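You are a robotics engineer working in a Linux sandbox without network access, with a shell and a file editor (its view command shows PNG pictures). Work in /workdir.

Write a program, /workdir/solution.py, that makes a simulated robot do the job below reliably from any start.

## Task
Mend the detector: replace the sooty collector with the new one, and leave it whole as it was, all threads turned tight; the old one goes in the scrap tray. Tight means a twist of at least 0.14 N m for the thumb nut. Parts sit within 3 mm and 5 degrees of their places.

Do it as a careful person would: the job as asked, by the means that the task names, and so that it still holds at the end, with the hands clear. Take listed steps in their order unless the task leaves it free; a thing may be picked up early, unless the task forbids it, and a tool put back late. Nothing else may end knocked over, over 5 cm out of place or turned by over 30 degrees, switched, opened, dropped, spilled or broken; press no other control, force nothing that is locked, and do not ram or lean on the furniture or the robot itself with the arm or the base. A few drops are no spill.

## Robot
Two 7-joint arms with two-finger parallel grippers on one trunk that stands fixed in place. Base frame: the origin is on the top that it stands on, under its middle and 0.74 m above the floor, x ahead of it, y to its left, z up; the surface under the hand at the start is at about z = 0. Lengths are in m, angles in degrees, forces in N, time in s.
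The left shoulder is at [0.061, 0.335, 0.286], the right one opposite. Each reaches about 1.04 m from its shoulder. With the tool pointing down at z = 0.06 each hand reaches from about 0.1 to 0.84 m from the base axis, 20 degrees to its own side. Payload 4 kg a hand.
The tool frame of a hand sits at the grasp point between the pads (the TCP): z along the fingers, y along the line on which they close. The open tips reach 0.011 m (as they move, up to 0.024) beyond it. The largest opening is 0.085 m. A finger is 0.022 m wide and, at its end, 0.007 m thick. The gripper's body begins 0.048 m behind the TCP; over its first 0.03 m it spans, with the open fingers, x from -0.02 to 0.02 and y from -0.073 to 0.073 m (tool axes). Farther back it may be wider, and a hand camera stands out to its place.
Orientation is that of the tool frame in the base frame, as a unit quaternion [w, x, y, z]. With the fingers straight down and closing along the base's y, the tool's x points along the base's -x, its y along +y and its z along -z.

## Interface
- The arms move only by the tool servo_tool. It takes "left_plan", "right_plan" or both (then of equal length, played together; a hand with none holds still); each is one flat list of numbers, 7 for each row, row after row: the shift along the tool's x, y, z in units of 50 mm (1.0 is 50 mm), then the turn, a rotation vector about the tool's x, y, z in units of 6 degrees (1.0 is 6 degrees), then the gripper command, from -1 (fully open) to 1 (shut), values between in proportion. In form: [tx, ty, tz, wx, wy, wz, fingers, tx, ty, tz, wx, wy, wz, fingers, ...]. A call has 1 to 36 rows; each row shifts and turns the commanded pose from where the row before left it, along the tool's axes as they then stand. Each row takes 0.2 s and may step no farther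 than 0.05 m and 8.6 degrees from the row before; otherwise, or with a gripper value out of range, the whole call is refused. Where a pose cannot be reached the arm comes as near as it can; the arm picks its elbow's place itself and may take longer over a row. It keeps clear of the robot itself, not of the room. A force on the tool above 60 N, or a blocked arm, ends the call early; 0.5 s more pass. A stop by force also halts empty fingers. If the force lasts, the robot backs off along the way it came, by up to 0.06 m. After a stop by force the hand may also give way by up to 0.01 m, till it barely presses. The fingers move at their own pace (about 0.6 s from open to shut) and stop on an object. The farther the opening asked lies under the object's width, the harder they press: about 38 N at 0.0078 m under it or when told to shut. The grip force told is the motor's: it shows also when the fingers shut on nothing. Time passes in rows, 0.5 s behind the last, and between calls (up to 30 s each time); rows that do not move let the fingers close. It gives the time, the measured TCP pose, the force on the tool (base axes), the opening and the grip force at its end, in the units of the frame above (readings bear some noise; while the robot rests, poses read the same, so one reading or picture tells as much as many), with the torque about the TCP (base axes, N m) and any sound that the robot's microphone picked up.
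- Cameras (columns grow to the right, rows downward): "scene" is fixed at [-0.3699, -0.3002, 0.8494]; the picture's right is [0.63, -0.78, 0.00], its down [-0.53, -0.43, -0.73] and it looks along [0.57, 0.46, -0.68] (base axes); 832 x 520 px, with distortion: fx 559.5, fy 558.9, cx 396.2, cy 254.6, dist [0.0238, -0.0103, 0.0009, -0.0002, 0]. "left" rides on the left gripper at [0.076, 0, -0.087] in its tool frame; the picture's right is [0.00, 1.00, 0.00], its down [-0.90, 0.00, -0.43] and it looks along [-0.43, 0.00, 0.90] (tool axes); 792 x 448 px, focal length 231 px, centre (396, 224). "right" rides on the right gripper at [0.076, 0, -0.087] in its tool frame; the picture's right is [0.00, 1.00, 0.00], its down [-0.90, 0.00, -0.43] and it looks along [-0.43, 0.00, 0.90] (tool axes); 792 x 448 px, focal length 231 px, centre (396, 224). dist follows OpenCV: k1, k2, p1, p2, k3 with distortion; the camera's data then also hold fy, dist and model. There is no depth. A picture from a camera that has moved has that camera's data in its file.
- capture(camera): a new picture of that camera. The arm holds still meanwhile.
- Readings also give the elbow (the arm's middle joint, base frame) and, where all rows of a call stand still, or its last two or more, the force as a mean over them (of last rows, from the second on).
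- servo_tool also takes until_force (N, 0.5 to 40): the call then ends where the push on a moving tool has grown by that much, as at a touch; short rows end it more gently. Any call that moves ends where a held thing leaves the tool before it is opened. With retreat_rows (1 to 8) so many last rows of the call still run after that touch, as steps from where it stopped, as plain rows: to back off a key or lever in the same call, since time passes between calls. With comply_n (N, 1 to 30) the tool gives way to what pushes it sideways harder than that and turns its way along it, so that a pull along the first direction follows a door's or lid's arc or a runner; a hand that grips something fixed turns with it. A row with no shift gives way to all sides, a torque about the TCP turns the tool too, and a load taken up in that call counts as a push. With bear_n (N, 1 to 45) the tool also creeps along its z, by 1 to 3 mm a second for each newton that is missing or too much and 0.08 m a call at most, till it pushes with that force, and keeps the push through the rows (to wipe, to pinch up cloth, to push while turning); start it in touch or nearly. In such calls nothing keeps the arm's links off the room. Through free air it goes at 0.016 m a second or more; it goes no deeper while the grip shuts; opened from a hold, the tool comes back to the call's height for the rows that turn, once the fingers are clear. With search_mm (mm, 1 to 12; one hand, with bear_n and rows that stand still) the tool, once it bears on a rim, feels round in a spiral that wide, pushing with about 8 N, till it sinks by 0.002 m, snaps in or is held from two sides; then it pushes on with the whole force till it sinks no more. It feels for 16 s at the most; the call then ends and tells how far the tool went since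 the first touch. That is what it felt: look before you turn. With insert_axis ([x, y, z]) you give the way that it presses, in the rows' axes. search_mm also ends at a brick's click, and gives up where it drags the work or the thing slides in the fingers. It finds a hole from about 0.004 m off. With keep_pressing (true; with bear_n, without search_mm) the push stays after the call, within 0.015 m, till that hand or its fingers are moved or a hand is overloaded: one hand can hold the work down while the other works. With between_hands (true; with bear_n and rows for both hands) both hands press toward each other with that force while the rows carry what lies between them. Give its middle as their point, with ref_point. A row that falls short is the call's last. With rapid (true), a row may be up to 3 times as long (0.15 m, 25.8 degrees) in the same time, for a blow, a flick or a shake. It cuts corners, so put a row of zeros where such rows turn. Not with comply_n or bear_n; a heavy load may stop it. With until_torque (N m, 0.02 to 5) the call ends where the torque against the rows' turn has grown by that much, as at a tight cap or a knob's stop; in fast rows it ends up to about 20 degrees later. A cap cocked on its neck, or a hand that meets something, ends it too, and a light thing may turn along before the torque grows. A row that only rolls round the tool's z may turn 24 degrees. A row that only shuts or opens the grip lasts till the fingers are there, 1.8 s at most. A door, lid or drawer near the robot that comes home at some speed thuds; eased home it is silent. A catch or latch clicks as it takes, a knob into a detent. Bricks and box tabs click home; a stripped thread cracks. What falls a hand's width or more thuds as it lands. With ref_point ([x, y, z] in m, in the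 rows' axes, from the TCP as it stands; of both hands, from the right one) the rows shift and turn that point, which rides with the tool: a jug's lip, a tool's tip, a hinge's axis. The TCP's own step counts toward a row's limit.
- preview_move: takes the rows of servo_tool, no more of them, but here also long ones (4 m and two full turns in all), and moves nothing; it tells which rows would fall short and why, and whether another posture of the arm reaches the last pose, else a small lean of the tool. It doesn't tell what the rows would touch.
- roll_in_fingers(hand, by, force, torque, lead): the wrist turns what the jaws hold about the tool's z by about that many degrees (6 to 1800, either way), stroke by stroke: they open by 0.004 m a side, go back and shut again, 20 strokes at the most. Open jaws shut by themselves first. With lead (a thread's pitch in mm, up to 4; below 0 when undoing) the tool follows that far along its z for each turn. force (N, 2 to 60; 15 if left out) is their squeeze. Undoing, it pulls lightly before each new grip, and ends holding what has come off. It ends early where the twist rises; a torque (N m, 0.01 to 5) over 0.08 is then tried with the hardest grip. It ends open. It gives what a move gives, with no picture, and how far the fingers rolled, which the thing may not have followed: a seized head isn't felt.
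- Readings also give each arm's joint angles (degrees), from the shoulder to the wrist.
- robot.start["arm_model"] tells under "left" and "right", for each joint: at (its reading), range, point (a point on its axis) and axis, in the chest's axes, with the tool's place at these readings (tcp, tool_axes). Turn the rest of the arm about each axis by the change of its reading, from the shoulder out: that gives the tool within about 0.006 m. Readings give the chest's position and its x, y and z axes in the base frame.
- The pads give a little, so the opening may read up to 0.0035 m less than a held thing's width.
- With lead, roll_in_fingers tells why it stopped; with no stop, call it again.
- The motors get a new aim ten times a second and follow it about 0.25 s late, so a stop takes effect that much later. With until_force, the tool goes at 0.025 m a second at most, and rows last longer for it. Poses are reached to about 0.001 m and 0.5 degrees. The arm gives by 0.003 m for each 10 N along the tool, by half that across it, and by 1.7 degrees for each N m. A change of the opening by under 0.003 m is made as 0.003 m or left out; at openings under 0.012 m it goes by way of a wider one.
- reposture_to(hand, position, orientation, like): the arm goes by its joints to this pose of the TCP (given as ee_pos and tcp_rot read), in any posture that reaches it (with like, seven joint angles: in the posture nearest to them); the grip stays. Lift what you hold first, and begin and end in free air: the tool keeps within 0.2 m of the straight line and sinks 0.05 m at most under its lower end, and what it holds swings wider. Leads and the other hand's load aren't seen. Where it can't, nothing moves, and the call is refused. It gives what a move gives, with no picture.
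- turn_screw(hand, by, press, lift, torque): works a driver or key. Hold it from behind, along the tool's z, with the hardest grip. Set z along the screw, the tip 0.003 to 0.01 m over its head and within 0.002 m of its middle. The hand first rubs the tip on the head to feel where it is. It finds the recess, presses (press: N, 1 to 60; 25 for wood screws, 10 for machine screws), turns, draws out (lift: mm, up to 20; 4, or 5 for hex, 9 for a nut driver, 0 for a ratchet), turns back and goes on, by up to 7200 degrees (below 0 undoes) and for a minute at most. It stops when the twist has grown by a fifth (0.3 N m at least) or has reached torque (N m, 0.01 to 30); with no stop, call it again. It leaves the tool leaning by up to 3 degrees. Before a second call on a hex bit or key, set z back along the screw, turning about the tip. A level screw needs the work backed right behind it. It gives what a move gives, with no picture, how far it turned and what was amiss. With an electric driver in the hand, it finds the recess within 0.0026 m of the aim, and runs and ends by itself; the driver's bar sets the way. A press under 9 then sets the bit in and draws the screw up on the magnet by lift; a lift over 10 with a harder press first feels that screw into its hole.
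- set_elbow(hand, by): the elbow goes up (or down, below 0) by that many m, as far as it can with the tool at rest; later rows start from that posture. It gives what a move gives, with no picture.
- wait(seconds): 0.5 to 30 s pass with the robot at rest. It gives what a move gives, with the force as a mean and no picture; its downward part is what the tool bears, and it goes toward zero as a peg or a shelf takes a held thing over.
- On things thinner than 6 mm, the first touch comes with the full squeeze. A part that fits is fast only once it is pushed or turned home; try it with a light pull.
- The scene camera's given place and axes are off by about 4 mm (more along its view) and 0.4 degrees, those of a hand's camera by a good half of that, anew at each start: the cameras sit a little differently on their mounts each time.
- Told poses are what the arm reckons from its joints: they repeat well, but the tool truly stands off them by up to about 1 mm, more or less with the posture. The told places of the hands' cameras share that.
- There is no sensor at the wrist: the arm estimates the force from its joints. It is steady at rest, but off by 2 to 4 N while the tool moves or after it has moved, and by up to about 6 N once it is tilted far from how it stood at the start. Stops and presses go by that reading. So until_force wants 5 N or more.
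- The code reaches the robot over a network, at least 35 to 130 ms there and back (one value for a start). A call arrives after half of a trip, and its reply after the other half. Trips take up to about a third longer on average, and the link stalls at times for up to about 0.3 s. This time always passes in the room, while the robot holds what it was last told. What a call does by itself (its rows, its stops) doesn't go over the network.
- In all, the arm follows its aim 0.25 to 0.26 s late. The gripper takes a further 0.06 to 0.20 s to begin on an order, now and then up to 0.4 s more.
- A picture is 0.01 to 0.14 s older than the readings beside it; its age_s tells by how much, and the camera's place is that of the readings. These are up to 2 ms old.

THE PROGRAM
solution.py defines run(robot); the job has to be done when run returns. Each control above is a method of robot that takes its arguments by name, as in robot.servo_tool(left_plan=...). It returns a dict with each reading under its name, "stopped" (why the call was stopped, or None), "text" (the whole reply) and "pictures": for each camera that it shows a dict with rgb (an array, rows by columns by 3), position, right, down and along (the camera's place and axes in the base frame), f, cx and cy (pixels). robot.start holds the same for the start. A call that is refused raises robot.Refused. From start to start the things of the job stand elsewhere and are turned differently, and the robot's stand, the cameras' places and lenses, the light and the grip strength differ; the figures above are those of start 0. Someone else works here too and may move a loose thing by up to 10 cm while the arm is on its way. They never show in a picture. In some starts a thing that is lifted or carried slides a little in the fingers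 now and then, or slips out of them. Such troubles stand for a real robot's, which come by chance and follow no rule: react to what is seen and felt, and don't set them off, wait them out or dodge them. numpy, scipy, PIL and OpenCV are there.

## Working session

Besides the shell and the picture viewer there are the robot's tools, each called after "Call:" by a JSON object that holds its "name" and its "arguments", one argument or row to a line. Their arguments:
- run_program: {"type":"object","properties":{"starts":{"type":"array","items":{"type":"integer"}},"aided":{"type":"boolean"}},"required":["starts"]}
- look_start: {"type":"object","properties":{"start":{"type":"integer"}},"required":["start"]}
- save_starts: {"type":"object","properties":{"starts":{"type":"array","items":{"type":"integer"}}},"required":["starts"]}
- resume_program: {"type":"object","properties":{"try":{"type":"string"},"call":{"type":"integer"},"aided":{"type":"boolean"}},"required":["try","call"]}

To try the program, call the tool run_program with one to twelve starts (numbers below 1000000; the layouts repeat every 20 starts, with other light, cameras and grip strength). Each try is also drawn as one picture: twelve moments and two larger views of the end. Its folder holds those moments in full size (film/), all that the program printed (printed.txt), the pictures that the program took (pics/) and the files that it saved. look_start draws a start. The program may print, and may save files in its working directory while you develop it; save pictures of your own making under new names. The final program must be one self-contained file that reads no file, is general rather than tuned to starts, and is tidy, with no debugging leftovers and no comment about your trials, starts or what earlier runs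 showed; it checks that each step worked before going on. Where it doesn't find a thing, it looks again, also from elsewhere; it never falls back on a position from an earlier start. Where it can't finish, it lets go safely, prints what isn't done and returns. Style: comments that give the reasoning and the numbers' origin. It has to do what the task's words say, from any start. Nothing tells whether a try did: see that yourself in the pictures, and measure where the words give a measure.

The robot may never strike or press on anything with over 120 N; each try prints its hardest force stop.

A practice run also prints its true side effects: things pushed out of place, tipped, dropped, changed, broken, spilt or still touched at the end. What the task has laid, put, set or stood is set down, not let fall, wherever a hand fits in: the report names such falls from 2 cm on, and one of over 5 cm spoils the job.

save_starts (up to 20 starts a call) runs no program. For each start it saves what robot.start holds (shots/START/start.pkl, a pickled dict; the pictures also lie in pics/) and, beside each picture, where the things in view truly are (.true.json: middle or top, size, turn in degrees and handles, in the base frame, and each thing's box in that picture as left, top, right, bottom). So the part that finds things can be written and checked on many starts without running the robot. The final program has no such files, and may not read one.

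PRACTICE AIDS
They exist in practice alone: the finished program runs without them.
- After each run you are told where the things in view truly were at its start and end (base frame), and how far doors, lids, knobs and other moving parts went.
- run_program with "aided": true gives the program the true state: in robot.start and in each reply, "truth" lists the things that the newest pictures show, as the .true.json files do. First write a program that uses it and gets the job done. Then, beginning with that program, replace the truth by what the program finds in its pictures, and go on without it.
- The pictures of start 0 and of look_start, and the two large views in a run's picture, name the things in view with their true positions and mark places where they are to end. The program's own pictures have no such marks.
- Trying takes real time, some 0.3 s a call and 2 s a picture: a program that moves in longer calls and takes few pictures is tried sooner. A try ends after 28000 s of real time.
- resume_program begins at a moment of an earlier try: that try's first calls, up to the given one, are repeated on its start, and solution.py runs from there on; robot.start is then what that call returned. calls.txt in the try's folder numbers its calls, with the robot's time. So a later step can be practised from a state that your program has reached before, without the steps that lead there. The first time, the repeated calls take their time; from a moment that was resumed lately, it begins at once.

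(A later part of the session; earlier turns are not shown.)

View /tmp/m0.png

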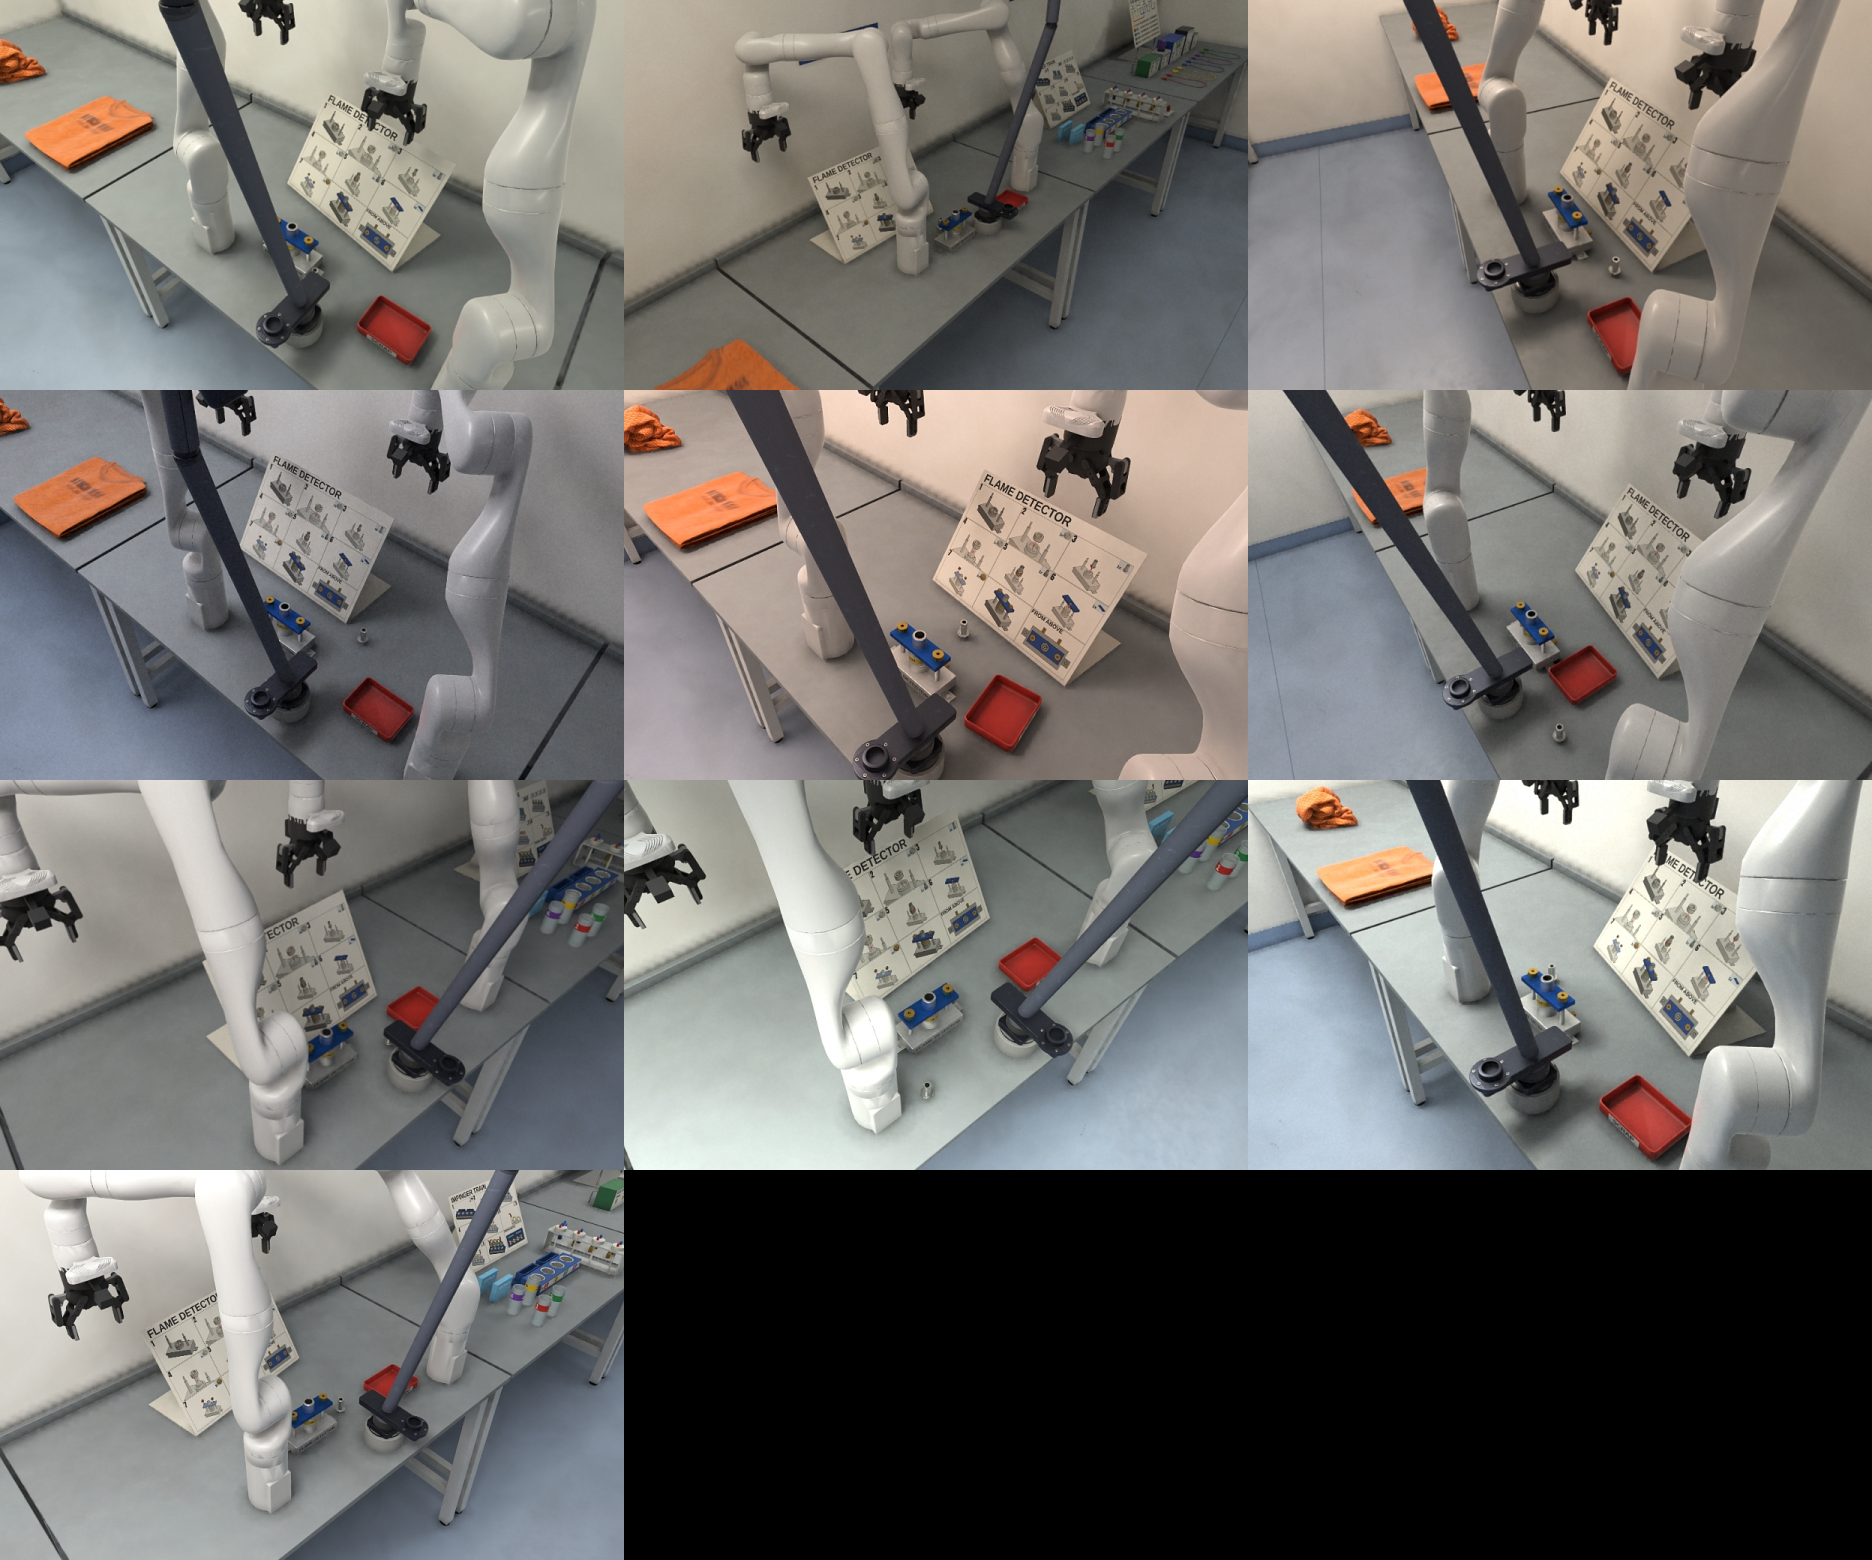

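View /tmp/m10.png

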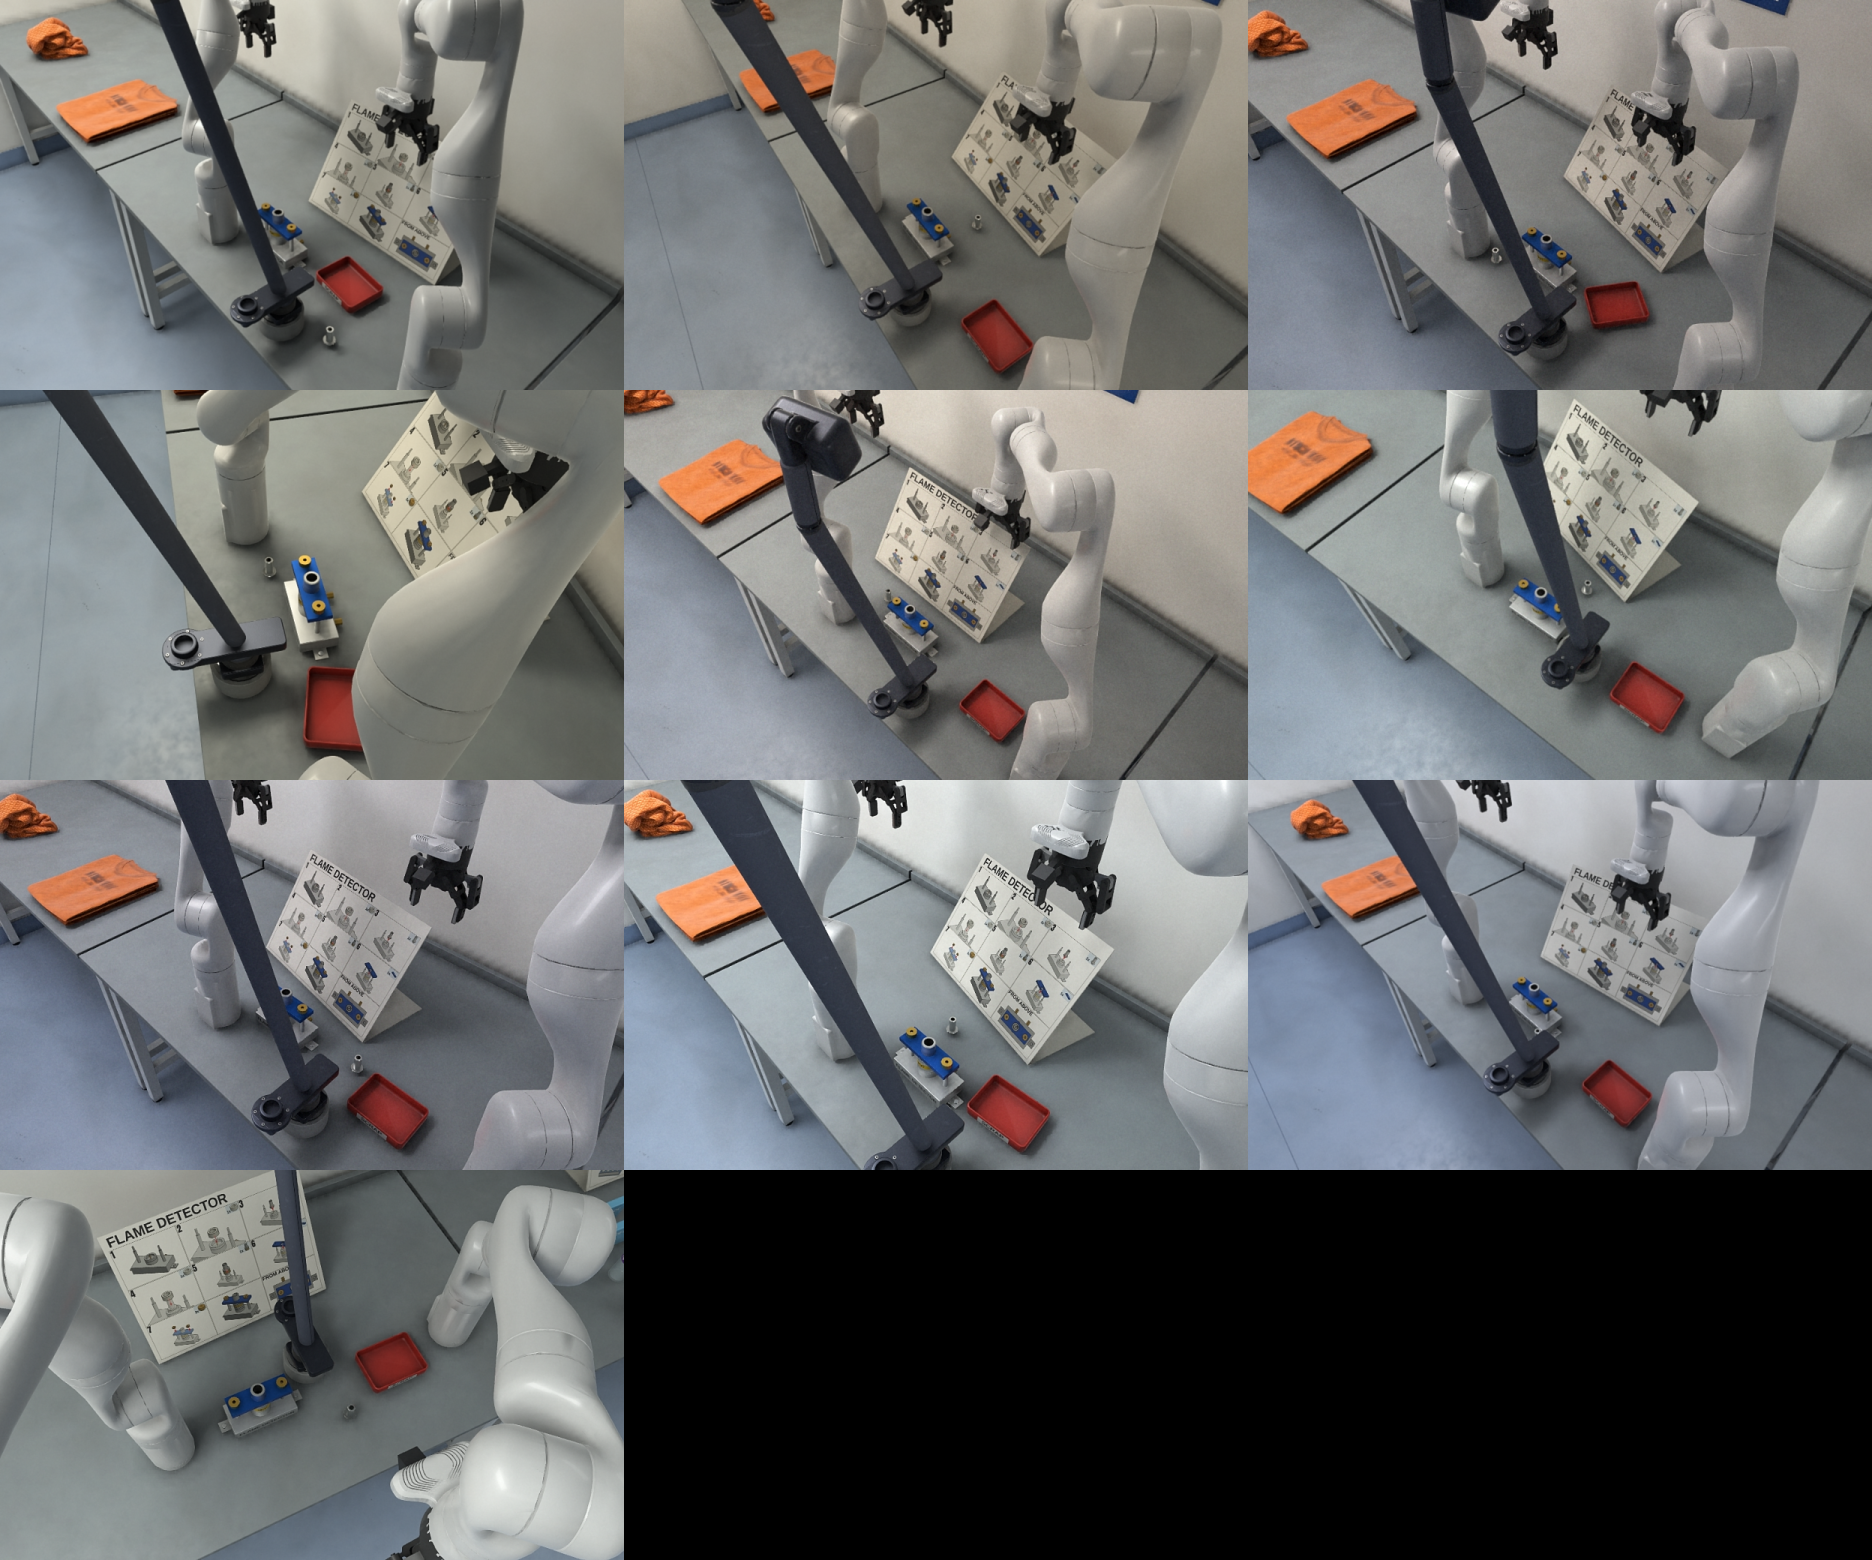

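Call:
{"name": "look_start", "arguments": {
  "start": 19
}}

```text
time_s: 0.0
left_ee_pos: [0.4551, -0.0647, 0.4011]
left_tcp_rot: [0.0, 0.0, 1.0, 0.0]
left_ft_force: [0.0, 0.0, 0.0]
left_moment: [0.0, 0.0, 0.0]
left_opening: 0.0851
left_grip_force: 0.2
left_joint angles: [46.2, 37.7, 4.2, 35.2, -2.7, 107.1, 136.4]
left_elbow: [0.2419, 0.148, 0.6179]
right_ee_pos: [0.3868, -0.4929, 0.3888]
right_tcp_rot: [0.0, 0.0, 1.0, 0.0]
right_ft_force: [0.0, 0.0, 0.0]
right_moment: [0.0, 0.0, 0.0]
right_opening: 0.0851
right_grip_force: 0.1
right_joint angles: [1.8, 7.1, 33.4, 84.8, -3.9, 89.3, -148.5]
right_elbow: [0.1151, -0.335, 0.7031]
chest position: [0.0, -0.0, 0.2859]
chest axes: [[1.0, -0.0002, 0.0], [0.0002, 1.0, 0.0], [0.0, 0.0, 1.0]]
pictures: runs/002_start19/pics/000_scene.png, runs/002_start19/pics/000_right.png, runs/002_start19/pics/000_left.png
```

```bash
cd /workdir; cat shots/19/pics/000_scene.true.json; echo; python3 -c "
import pickle
d=pickle.load(open('shots/19/start.pkl','rb')); print(d['text']); print(d['pictures']['scene']['position'])
import cv2
for s,b in [(19,(250,200,600,420)),(13,(300,170,520,400)),(4,(320,260,600,480)),(17,(320,260,600,480))]:
    im=pickle.load(open(f'shots/{s}/start.pkl','rb'))['pictures']['scene']['rgb'][:,:,::-1]
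    cv2.imwrite(f'/tmp/c{s}.png',cv2.resize(im[b[1]:b[3],b[0]:b[2]],None,fx=4,fy=4,interpolation=cv2.INTER_CUBIC))
"
```

```text
{"time_s": 0.0, "things": [{"name": "new collector", "centre": [0.148, 0.03, 0.022], "size": [0.026, 0.025, 0.044], "yaw": 59.0, "tilt": 0, "foot_top_z": [0.0, 0.044], "box": [458, 312, 475, 333]}, {"name": "detector chimney", "centre": [0.062, -0.135, 0.083], "size": [0.044, 0.044, 0.066], "yaw": 90.0, "tilt": 0, "foot_top_z": [0.05, 0.116], "box": [334, 284, 360, 323]}, {"name": "clamp plate", "centre": [0.062, -0.135, 0.085], "size": [0.128, 0.042, 0.01], "yaw": 90.0, "tilt": 0, "foot_top_z": [0.08, 0.09], "box": [299, 271, 390, 331]}, {"name": "thumb nut", "centre": [0.062, -0.185, 0.097], "size": [0.022, 0.022, 0.014], "yaw": 90.0, "tilt": 0, "foot_top_z": [0.09, 0.104], "box": [304, 302, 320, 319]}, {"name": "thumb nut", "centre": [0.062, -0.085, 0.097], "size": [0.022, 0.022, 0.014], "yaw": 90.0, "tilt": 0, "foot_top_z": [0.09, 0.104], "box": [368, 275, 383, 292]}, {"name": "sooty collector", "centre": [0.062, -0.135, 0.07], "size": [0.026, 0.025, 0.044], "yaw": 90.0, "tilt": 0, "foot_top_z": [0.048, 0.092], "box": [339, 295, 349, 299]}, {"name": "scrap tray", "top": [0.082, 0.165, 0.004], "size": [0.116, 0.086], "yaw": 90.0}]}
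time_s: 0.0
left_ee_pos: [0.4551, -0.0647, 0.4011]
left_tcp_rot: [0.0, 0.0, 1.0, 0.0]
left_ft_force: [0.0, 0.0, 0.0]
left_moment: [0.0, 0.0, 0.0]
left_opening: 0.0851
left_grip_force: 0.2
left_joint angles: [46.2, 37.7, 4.2, 35.2, -2.7, 107.1, 136.4]
left_elbow: [0.2419, 0.148, 0.6179]
right_ee_pos: [0.3868, -0.4929, 0.3888]
right_tcp_rot: [0.0, 0.0, 1.0, 0.0]
right_ft_force: [0.0, 0.0, 0.0]
right_moment: [0.0, 0.0, 0.0]
right_opening: 0.0851
right_grip_force: 0.1
right_joint angles: [1.8, 7.1, 33.4, 84.8, -3.9, 89.3, -148.5]
right_elbow: [0.1151, -0.335, 0.7031]
chest position: [0.0, -0.0, 0.2859]
chest axes: [[1.0, -0.0002, 0.0], [0.0002, 1.0, 0.0], [0.0, 0.0, 1.0]]
[ 0.4571 -0.2404  1.062 ]
```

View /tmp/c19.png

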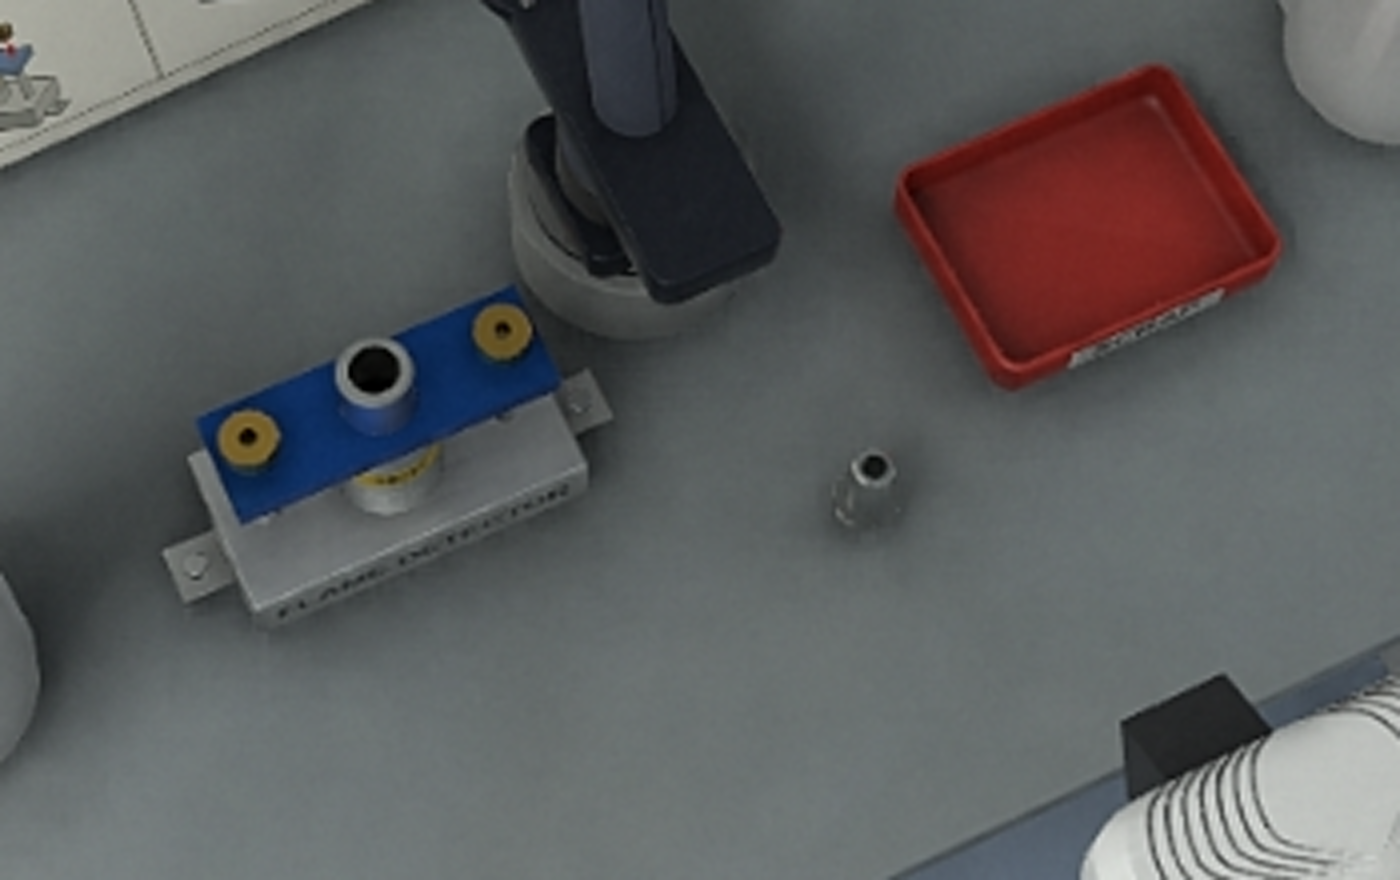

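```bash
mkdir -p /workdir/dev; cd /workdir; cat > dev/base.py <<'EOF'
import numpy as np, cv2, pickle
from scipy.spatial.transform import Rotation as Rot

def q2R(q): return Rot.from_quat([q[1],q[2],q[3],q[0]]).as_matrix()
def R2q(R):
    q=Rot.from_matrix(R).as_quat(); return [float(q[3]),float(q[0]),float(q[1]),float(q[2])]
def rz(a): return Rot.from_euler('z',a,degrees=True).as_matrix()
def ry(a): return Rot.from_euler('y',a,degrees=True).as_matrix()
def rx(a): return Rot.from_euler('x',a,degrees=True).as_matrix()
DOWN=np.diag([-1.,1.,-1.])
def down(yaw=0,pitch=0): return rz(yaw)@DOWN@ry(pitch)

class Arm:
    def __init__(s,robot,side):
        s.r=robot; s.side=side; s.g=-1.0; s.upd(robot.start)
    def upd(s,o):
        s.o=o
        if s.side+'_ee_pos' in o:
            s.p=np.array(o[s.side+'_ee_pos']); s.R=q2R(o[s.side+'_tcp_rot'])
        return o
    def rows(s,p,R,g=None,step=0.045,astep=8.0,n=None):
        g=s.g if g is None else g
        p=np.array(p,float)
        rv=Rot.from_matrix(s.R.T@R).as_rotvec()
        if n is None: n=max(1,int(np.ceil(max(np.linalg.norm(p-s.p)/step,np.degrees(np.linalg.norm(rv))/astep))))
        out=[];Rc=s.R
        for i in range(n):
            out.append(list(Rc.T@(p-s.p)/n/0.05)+list(np.degrees(rv)/n/6)+[g])
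            Rc=Rc@Rot.from_rotvec(rv/n).as_matrix()
        return out
    def servo(s,rows,**k):
        s.g=rows[-1][6]
        for i in range(0,len(rows),36):
            o=s.upd(s.r.servo_tool(**{s.side+'_plan':[float(x) for r in rows[i:i+36] for x in r]},**k))
            if o['stopped']: print('STOP',o['stopped']);break
        return o
    def go(s,p,R=None,g=None,step=0.045,**k):
        R=s.R if R is None else R
        o=s.servo(s.rows(p,R,g,step),**k)
        e=np.degrees(np.linalg.norm(Rot.from_matrix(s.R.T@R).as_rotvec()))
        print('go',s.side,np.round(p,4),'err',np.round((s.p-p)*1000,1),round(e,1),o[s.side+'_joint angles'],'F',o[s.side+'_ft_force'],'t',o['time_s'])
        return o
    def preview(s,p,R):
        rows=s.rows(p,R)
        return s.r.preview_move(**{s.side+'_plan':[float(x) for r in rows for x in r]})
    def cap(s,cam=None):
        o=s.r.capture(camera=cam or s.side); return o['pictures'][cam or s.side]
EOF
cat > dev/e1.py <<'EOF'
def run(robot):
    A=Arm(robot,'right')
    print([m for m in dir(robot) if not m.startswith('_')])
    o=A.preview([0.2,0.0,0.3],down(0,-25)); print({k:v for k,v in o.items() if k!='pictures'})
    o=A.go([0.27,0.0,0.30],down(0)); print({k:(v if k!='pictures' else list(v)) for k,v in o.items()})
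    o=robot.capture(camera='right'); print({k:(v if k!='pictures' else list(v)) for k,v in o.items()})
    for y in (0.0,0.1,0.2):
        A.go([0.29,y,0.27],down(-12,-15)); A.cap()
    for y in (0.2,0.1,0.0):
        A.go([0.29,y,0.17],down(-12,-15)); A.cap()
    A.cap('scene')
EOF
cat dev/base.py dev/e1.py > solution.py
```

```text
(no output)
```

Call:
{"name": "run_program", "arguments": {
  "starts": [0],
  "aided": true
}}

```text
start 0: the program ran to its end; ended at 10 s after 16 calls; force stops 0; side effects: none; picture: runs/003_start0/film.png
truly, at the start (base frame, m): new collector middle [0.115, 0.047, 0.022], turned -99.0 degrees; detector chimney middle [0.138, 0.135, 0.083], turned -90.0 degrees; clamp plate middle [0.138, 0.135, 0.085], turned -90.0 degrees; thumb nut middle [0.138, 0.185, 0.097], turned -90.0 degrees; thumb nut middle [0.138, 0.085, 0.097], turned -90.0 degrees; scrap tray top [0.118, -0.165, 0.004], turned -90.0 degrees; leaflet middle [0.392, 0.1, 0.133], turned -102.0 degrees; scrap tray middle [0.118, -0.165, 0.013], turned -90.0 degrees
truly, at the end (base frame, m): new collector middle [0.115, 0.047, 0.022], turned -99.0 degrees; detector chimney middle [0.138, 0.135, 0.083], turned -90.0 degrees; clamp plate middle [0.138, 0.135, 0.085], turned -90.0 degrees; thumb nut middle [0.138, 0.185, 0.097], turned -90.0 degrees; thumb nut middle [0.138, 0.085, 0.097], turned -90.0 degrees; scrap tray top [0.118, -0.165, 0.004], turned -90.0 degrees; leaflet middle [0.392, 0.1, 0.133], turned -102.0 degrees; scrap tray middle [0.118, -0.165, 0.013], turned -90.0 degrees
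], 'size': [0.022, 0.022, 0.014], 'yaw': -90.0, 'tilt': 0, 'foot_top_z': [0.09, 0.104]}, {'name': 'scrap tray', 'top': [0.118, -0.165, 0.004], 'size': [0.116, 0.086], 'yaw': -90.0}, {'name': 'leaflet', 'centre': [0.392, 0.1, 0.133], 'size': [0.42, 0.193, 0.265], 'yaw': -102.0, 'tilt': 0, 'foot_top_z': [0.0, 0.265]}, {'name': 'scrap tray', 'centre': [0.118, -0.165, 0.013], 'size': [0.13, 0.1, 0.026], 'yaw': -90.0, 'tilt': 0, 'foot_top_z': [0.0, 0.026]}], 'pictures': []}
{'stopped': None, 'text': 'taken', 'taken': '', 'truth': [{'name': 'new collector', 'centre': [0.115, 0.047, 0.022], 'size': [0.026, 0.025, 0.044], 'yaw': -99.0, 'tilt': 0, 'foot_top_z': [0.0, 0.044]}, {'name': 'detector chimney', 'centre': [0.138, 0.135, 0.083], 'size': [0.044, 0.044, 0.066], 'yaw': -90.0, 'tilt': 0, 'foot_top_z': [0.05, 0.116]}, {'name': 'clamp plate', 'centre': [0.138, 0.135, 0.085], 'size': [0.128, 0.042, 0.01], 'yaw': -90.0, 'tilt': 0, 'foot_top_z': [0.08, 0.09]}, {'name': 'thumb nut', 'centre': [0.138, 0.185, 0.097], 'size': [0.022, 0.022, 0.014], 'yaw': -90.0, 'tilt': 0, 'foot_top_z': [0.09, 0.104]}, {'name': 'thumb nut', 'centre': [0.138, 0.085, 0.097], 'size': [0.022, 0.022, 0.014], 'yaw': -90.0, 'tilt': 0, 'foot_top_z': [0.09, 0.104]}, {'name': 'sooty collector', 'centre': [0.138, 0.135, 0.07], 'size': [0.026, 0.025, 0.044], 'yaw': -90.0, 'tilt': 0, 'foot_top_z': [0.048, 0.092]}, {'name': 'scrap tray', 'top': [0.118, -0.165, 0.004], 'size': [0.116, 0.086], 'yaw': -90.0}, {'name': 'leaflet', 'centre': [0.392, 0.1, 0.133], 'size': [0.42, 0.193, 0.265], 'yaw': -102.0, 'tilt': 0, 'foot_top_z': [0.0, 0.265]}, {'name': 'scrap tray', 'centre': [0.118, -0.165, 0.013], 'size': [0.13, 0.1, 0.026], 'yaw': -90.0, 'tilt': 0, 'foot_top_z': [0.0, 0.026]}], 'pictures': ['right']}
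go right [0.29 0.   0.27] err [ 0.4  0.2 -0.1] 0.4 [63.6, 12.7, -2.7, 101.1, 16.6, 64.2, 94.8] F [0.7, 1.8, -0.2] t 2.9
go right [0.29 0.1  0.27] err [-0.4 -0.1 -0.6] 0.4 [69.7, 24.7, -2.2, 83.9, 16.9, 70.9, 90.9] F [1.8, 0.4, -0.2] t 4.3
go right [0.29 0.2  0.27] err [ 0.6  1.  -0.1] 0.3 [72.9, 37.8, -3.1, 61.3, 17.4, 80.5, 89.9] F [1.8, 0.0, 1.3] t 5.7
go right [0.29 0.2  0.17] err [-0.7 -0.6 -0.2] 0.5 [73.7, 41.7, -1.7, 73.0, 18.1, 65.3, 85.6] F [0.5, 0.4, 1.1] t 7.2
go right [0.29 0.1  0.17] err [-0.1 -0.5  0.7] 0.3 [69.4, 30.5, -2.5, 94.1, 19.7, 55.3, 85.0] F [1.5, -0.4, 0.9] t 8.7
go right [0.29 0.   0.17] err [ 0.  -0.2  0. ] 0.3 [65.9, 20.3, -0.3, 111.9, 20.5, 46.6, 87.5] F [0.8, 0.0, 1.2] t 10.1
```

```bash
cd /workdir; ls -R runs/003_start0 | head -70; cat runs/003_start0/calls.txt; cut -c1-1200 runs/003_start0/printed.txt | head -5
```

```text
runs/003_start0:
calls.txt
film
film.png
pics
printed.txt
solution.py

runs/003_start0/film:
00_0s.png
01_0s.png
02_6s.png
03_6s.png
04_6s.png
05_6s.png
06_10s.png
07_10s.png
08_10s.png
09_10s.png
10_10s.png
11_10s.png

runs/003_start0/pics:
000_left.json
000_left.png
000_right.json
000_right.png
000_scene.json
000_scene.png
003_right.json
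003_right.png
005_right.json
005_right.png
007_right.json
007_right.png
010_right.json
010_right.png
012_right.json
012_right.png
014_right.json
014_right.png
016_right.json
016_right.png
017_scene.json
017_scene.png
1 0.1 s preview_move
2 1.5 s servo_tool
3 1.6 s capture
4 2.9 s servo_tool
5 3.0 s capture
6 4.3 s servo_tool
7 4.4 s capture
8 5.7 s servo_tool
9 5.8 s capture
10 7.2 s servo_tool
11 7.5 s capture
12 8.7 s servo_tool
13 8.8 s capture
14 10.1 s servo_tool
15 10.2 s capture
16 10.4 s capture
['Refused', 'start']
{'stopped': None, 'text': 'every row is in reach', 'every row is in reach': '', 'truth': [{'name': 'new collector', 'centre': [0.115, 0.047, 0.022], 'size': [0.026, 0.025, 0.044], 'yaw': -99.0, 'tilt': 0, 'foot_top_z': [0.0, 0.044]}, {'name': 'detector chimney', 'centre': [0.138, 0.135, 0.083], 'size': [0.044, 0.044, 0.066], 'yaw': -90.0, 'tilt': 0, 'foot_top_z': [0.05, 0.116]}, {'name': 'clamp plate', 'centre': [0.138, 0.135, 0.085], 'size': [0.128, 0.042, 0.01], 'yaw': -90.0, 'tilt': 0, 'foot_top_z': [0.08, 0.09]}, {'name': 'thumb nut', 'centre': [0.138, 0.185, 0.097], 'size': [0.022, 0.022, 0.014], 'yaw': -90.0, 'tilt': 0, 'foot_top_z': [0.09, 0.104]}, {'name': 'thumb nut', 'centre': [0.138, 0.085, 0.097], 'size': [0.022, 0.022, 0.014], 'yaw': -90.0, 'tilt': 0, 'foot_top_z': [0.09, 0.104]}, {'name': 'scrap tray', 'top': [0.118, -0.165, 0.004], 'size': [0.116, 0.086], 'yaw': -90.0}, {'name': 'leaflet', 'centre': [0.392, 0.1, 0.133], 'size': [0.42, 0.193, 0.265], 'yaw': -102.0, 'tilt': 0, 'foot_top_z': [0.0, 0.265]}, {'name': 'scrap tray', 'centre': [0.118, -0.165, 0.013], 'size': [0.13, 0.1, 0.026], 'yaw': -90.0, 'tilt': 0, 'foot_top_z': [0.0, 0.026]}]}
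go right [0.27 0.   0.3 ] err [-0.6 -0.5 -0.2] 0.3 [54.2, 12.2, -4.1, 94.1, 1.0, 73.6, 121.6] F [2.4, 0.1, 0.8] t 1.5
{'stopped': None, 'text': "time_s: 1.5\nleft_ee_pos: [0.4346, 0.4521, 0.3962]\nleft_tcp_rot: [0.0, -0.001, 1.0, 0.0]\nleft_ft_force: [0.1, -0.1, -0.4]\nleft_moment: [0.0, 0.03, 0.01]\nleft_opening: 0.0852\nleft_grip_force: 0.1\nleft_joint angles: [13.4, 12.1, 41.3, 78.9, -8.0, 91.9, -153.1]\nleft_elbow: [0.1521, 0.315, 0.6958]\nright_ee_pos: [0.2694, -0.0005, 0.2998]\nright_tcp_rot: [0.002, 0.0, 1.0, 0.001]\nright_ft_force: [2.4, 0.1, 0.8]\nright_moment: [0.08, 0.29, -0.04]\nright_opening: 0.0852\nright_grip_force: 0.1\nright_joint angles: [54.2, 12.2, -4.1, 94.1, 1.0, 73.6, 121.6]\nright_elbow: [0.1158, -0.2619, 0.697]\nright joints allow a turn about the tool's z of: [310.0, -60.0]\nchest position: [0.0001, 0.0, 0.2856]\nchest axes: [[1.0, 0.0, 0.0], [0.0, 1.0, 0.0], [0.0, 0.0, 1.0]]", 'time_s': 1.5, 'left_ee_pos': [0.4346, 0.4521, 0.3962], 'left_tcp_rot': [0.0, -0.001, 1.0, 0.0], 'left_ft_force': [0.1, -0.1, -0.4], 'left_moment': [0.0, 0.03, 0.01], 'left_opening': 0.0852, 'left_grip_force': 0.1, 'left_joint angles': [13.4, 12.1, 41.3, 78.9, -8.0, 91.9, -153.1], 'left_elbow': [0.1521, 0.315, 0.6958], 'right_ee_pos': [0.2694, -0.0005, 0.2998], 'right_tcp_rot': [0.002, 0.0, 1.0, 0.
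{'stopped': None, 'text': 'taken', 'taken': '', 'truth': [{'name': 'new collector', 'centre': [0.115, 0.047, 0.022], 'size': [0.026, 0.025, 0.044], 'yaw': -99.0, 'tilt': 0, 'foot_top_z': [0.0, 0.044]}, {'name': 'detector chimney', 'centre': [0.138, 0.135, 0.083], 'size': [0.044, 0.044, 0.066], 'yaw': -90.0, 'tilt': 0, 'foot_top_z': [0.05, 0.116]}, {'name': 'clamp plate', 'centre': [0.138, 0.135, 0.085], 'size': [0.128, 0.042, 0.01], 'yaw': -90.0, 'tilt': 0, 'foot_top_z': [0.08, 0.09]}, {'name': 'thumb nut', 'centre': [0.138, 0.185, 0.097], 'size': [0.022, 0.022, 0.014], 'yaw': -90.0, 'tilt': 0, 'foot_top_z': [0.09, 0.104]}, {'name': 'thumb nut', 'centre': [0.138, 0.085, 0.097], 'size': [0.022, 0.022, 0.014], 'yaw': -90.0, 'tilt': 0, 'foot_top_z': [0.09, 0.104]}, {'name': 'sooty collector', 'centre': [0.138, 0.135, 0.07], 'size': [0.026, 0.025, 0.044], 'yaw': -90.0, 'tilt': 0, 'foot_top_z': [0.048, 0.092]}, {'name': 'scrap tray', 'top': [0.118, -0.165, 0.004], 'size': [0.116, 0.086], 'yaw': -90.0}, {'name': 'leaflet', 'centre': [0.392, 0.1, 0.133], 'size': [0.42, 0.193, 0.265], 'yaw': -102.0, 'tilt': 0, 'foot_top_z': [0.0, 0.265]}, {'name': 'scrap tray', 'centre': [0.118, -0.165, 0.
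```

```bash
cd /workdir/runs/003_start0/pics; python3 -c "
import cv2,numpy as np
ims=[cv2.rotate(cv2.imread(f'{n:03d}_right.png'),cv2.ROTATE_180) for n in (3,5,7,10,12,14,16)]
ims.append(ims[0]*0)
cv2.imwrite('/tmp/a.png',np.vstack([np.hstack(ims[i*2:i*2+2]) for i in range(4)]))
"
```

```text
(no output)
```

View /tmp/a.png

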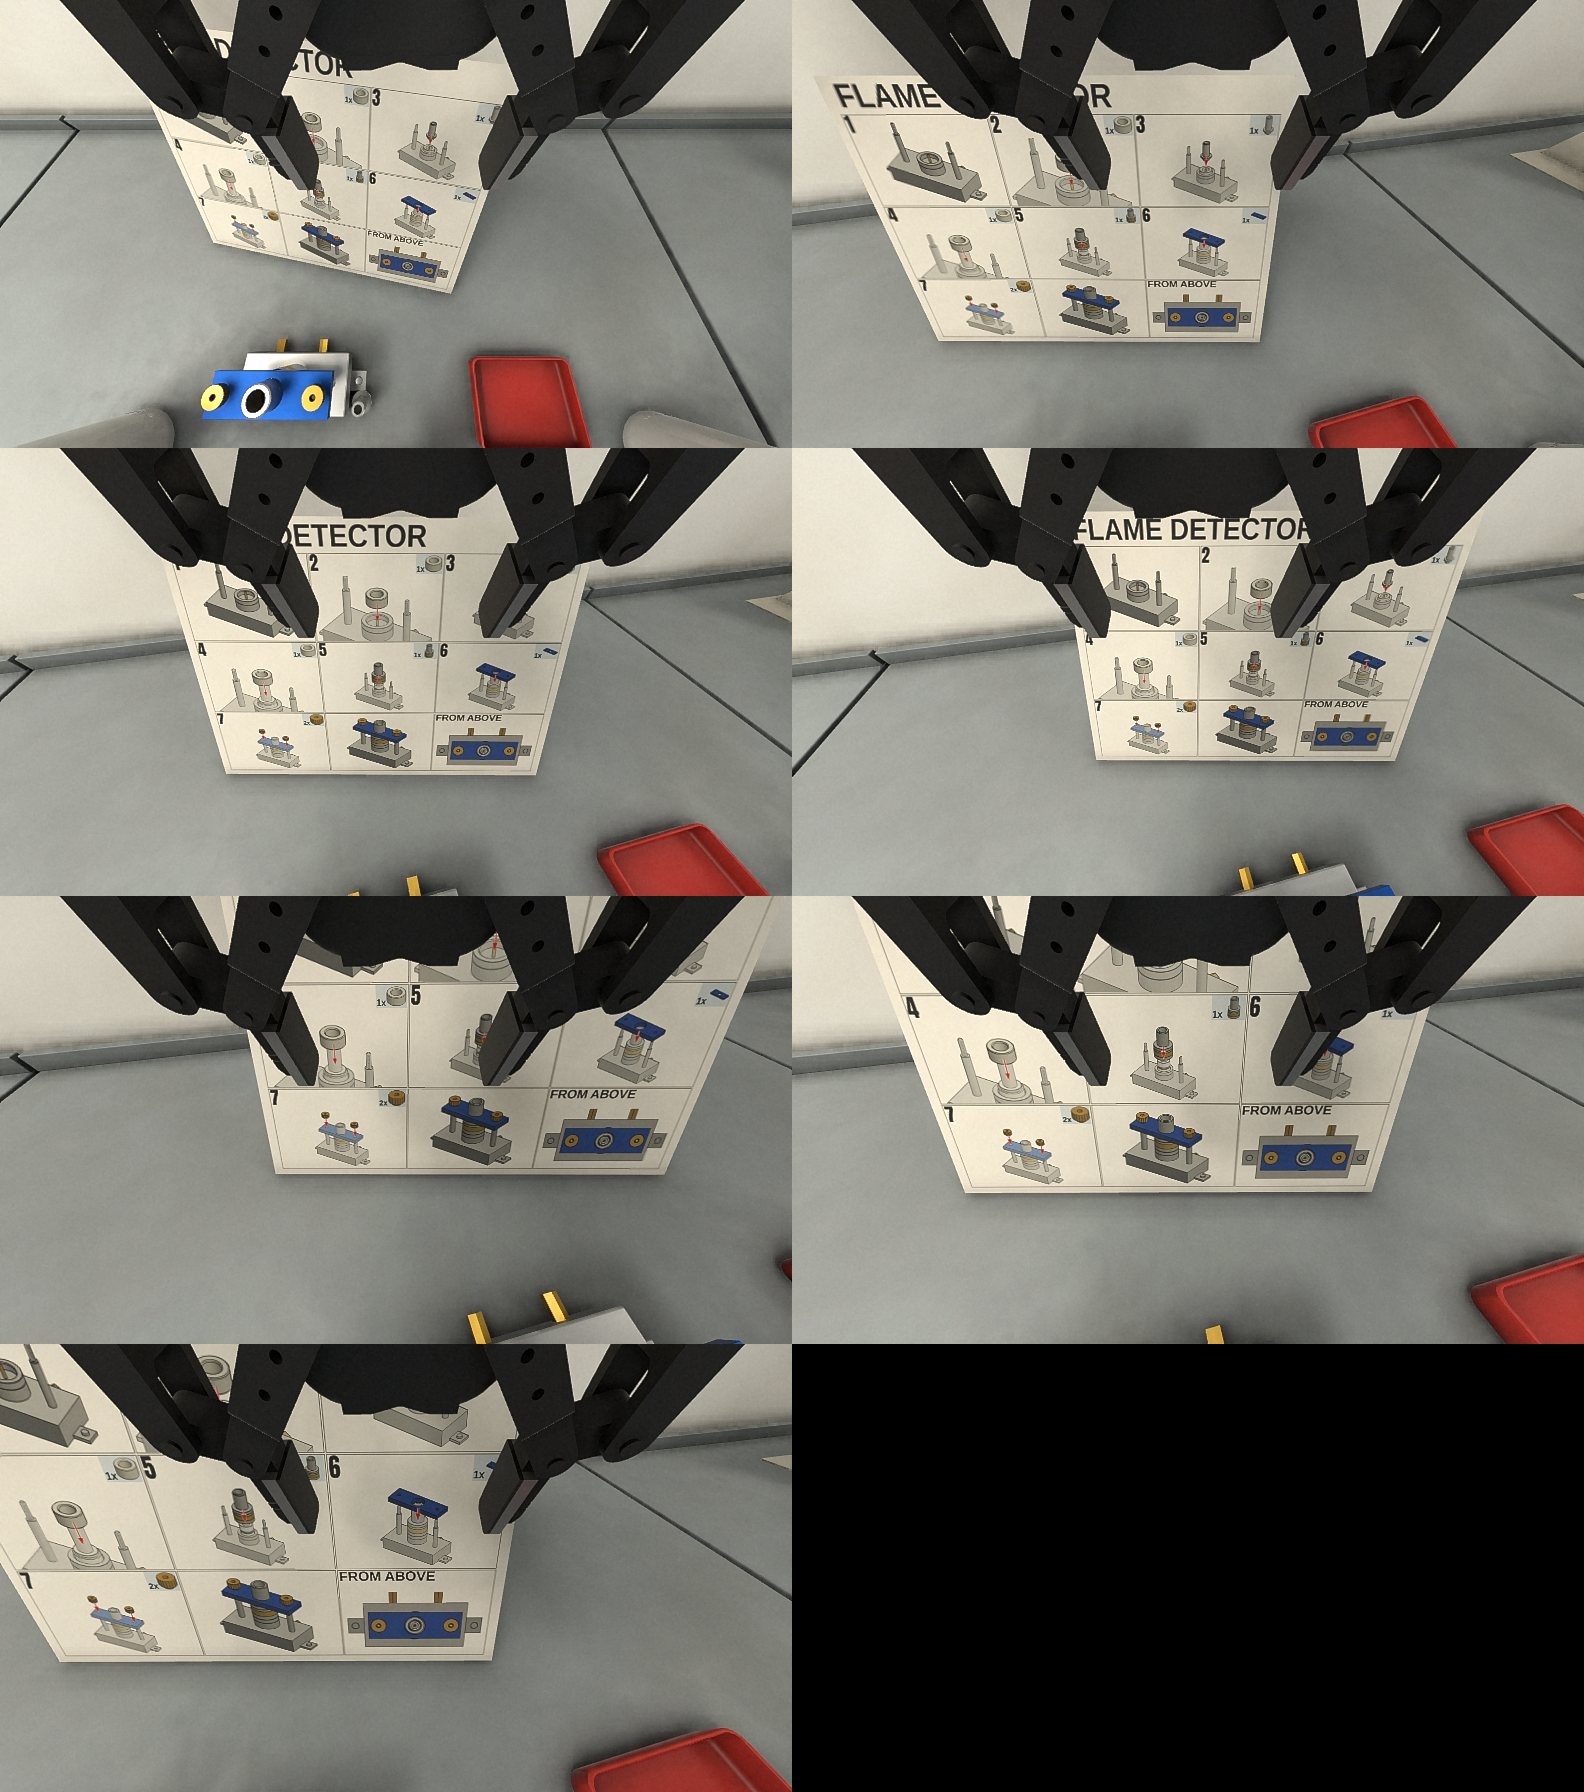

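```bash
cd /workdir/runs/003_start0/pics; python3 -c "
import cv2,numpy as np
L=lambda n:cv2.rotate(cv2.imread(f'{n:03d}_right.png'),cv2.ROTATE_180)
z=lambda im,b,f:cv2.resize(im[b[1]:b[3],b[0]:b[2]],None,fx=f,fy=f,interpolation=cv2.INTER_CUBIC)
a=[z(L(5),(70,105,200,215),4),z(L(7),(310,100,440,210),4),z(L(5),(350,105,480,215),4)]
b=[z(L(16),(10,120,140,230),4),z(L(14),(305,100,435,210),4),z(L(16),(360,120,490,230),4)]
c=[z(L(14),(170,200,300,310),4),z(L(16),(205,215,335,325),4),z(L(16),(350,215,480,325),4)]
cv2.imwrite('/tmp/a.png',np.vstack([np.hstack(x) for x in (a,b,c)]))
"
```

```text
(no output)
```

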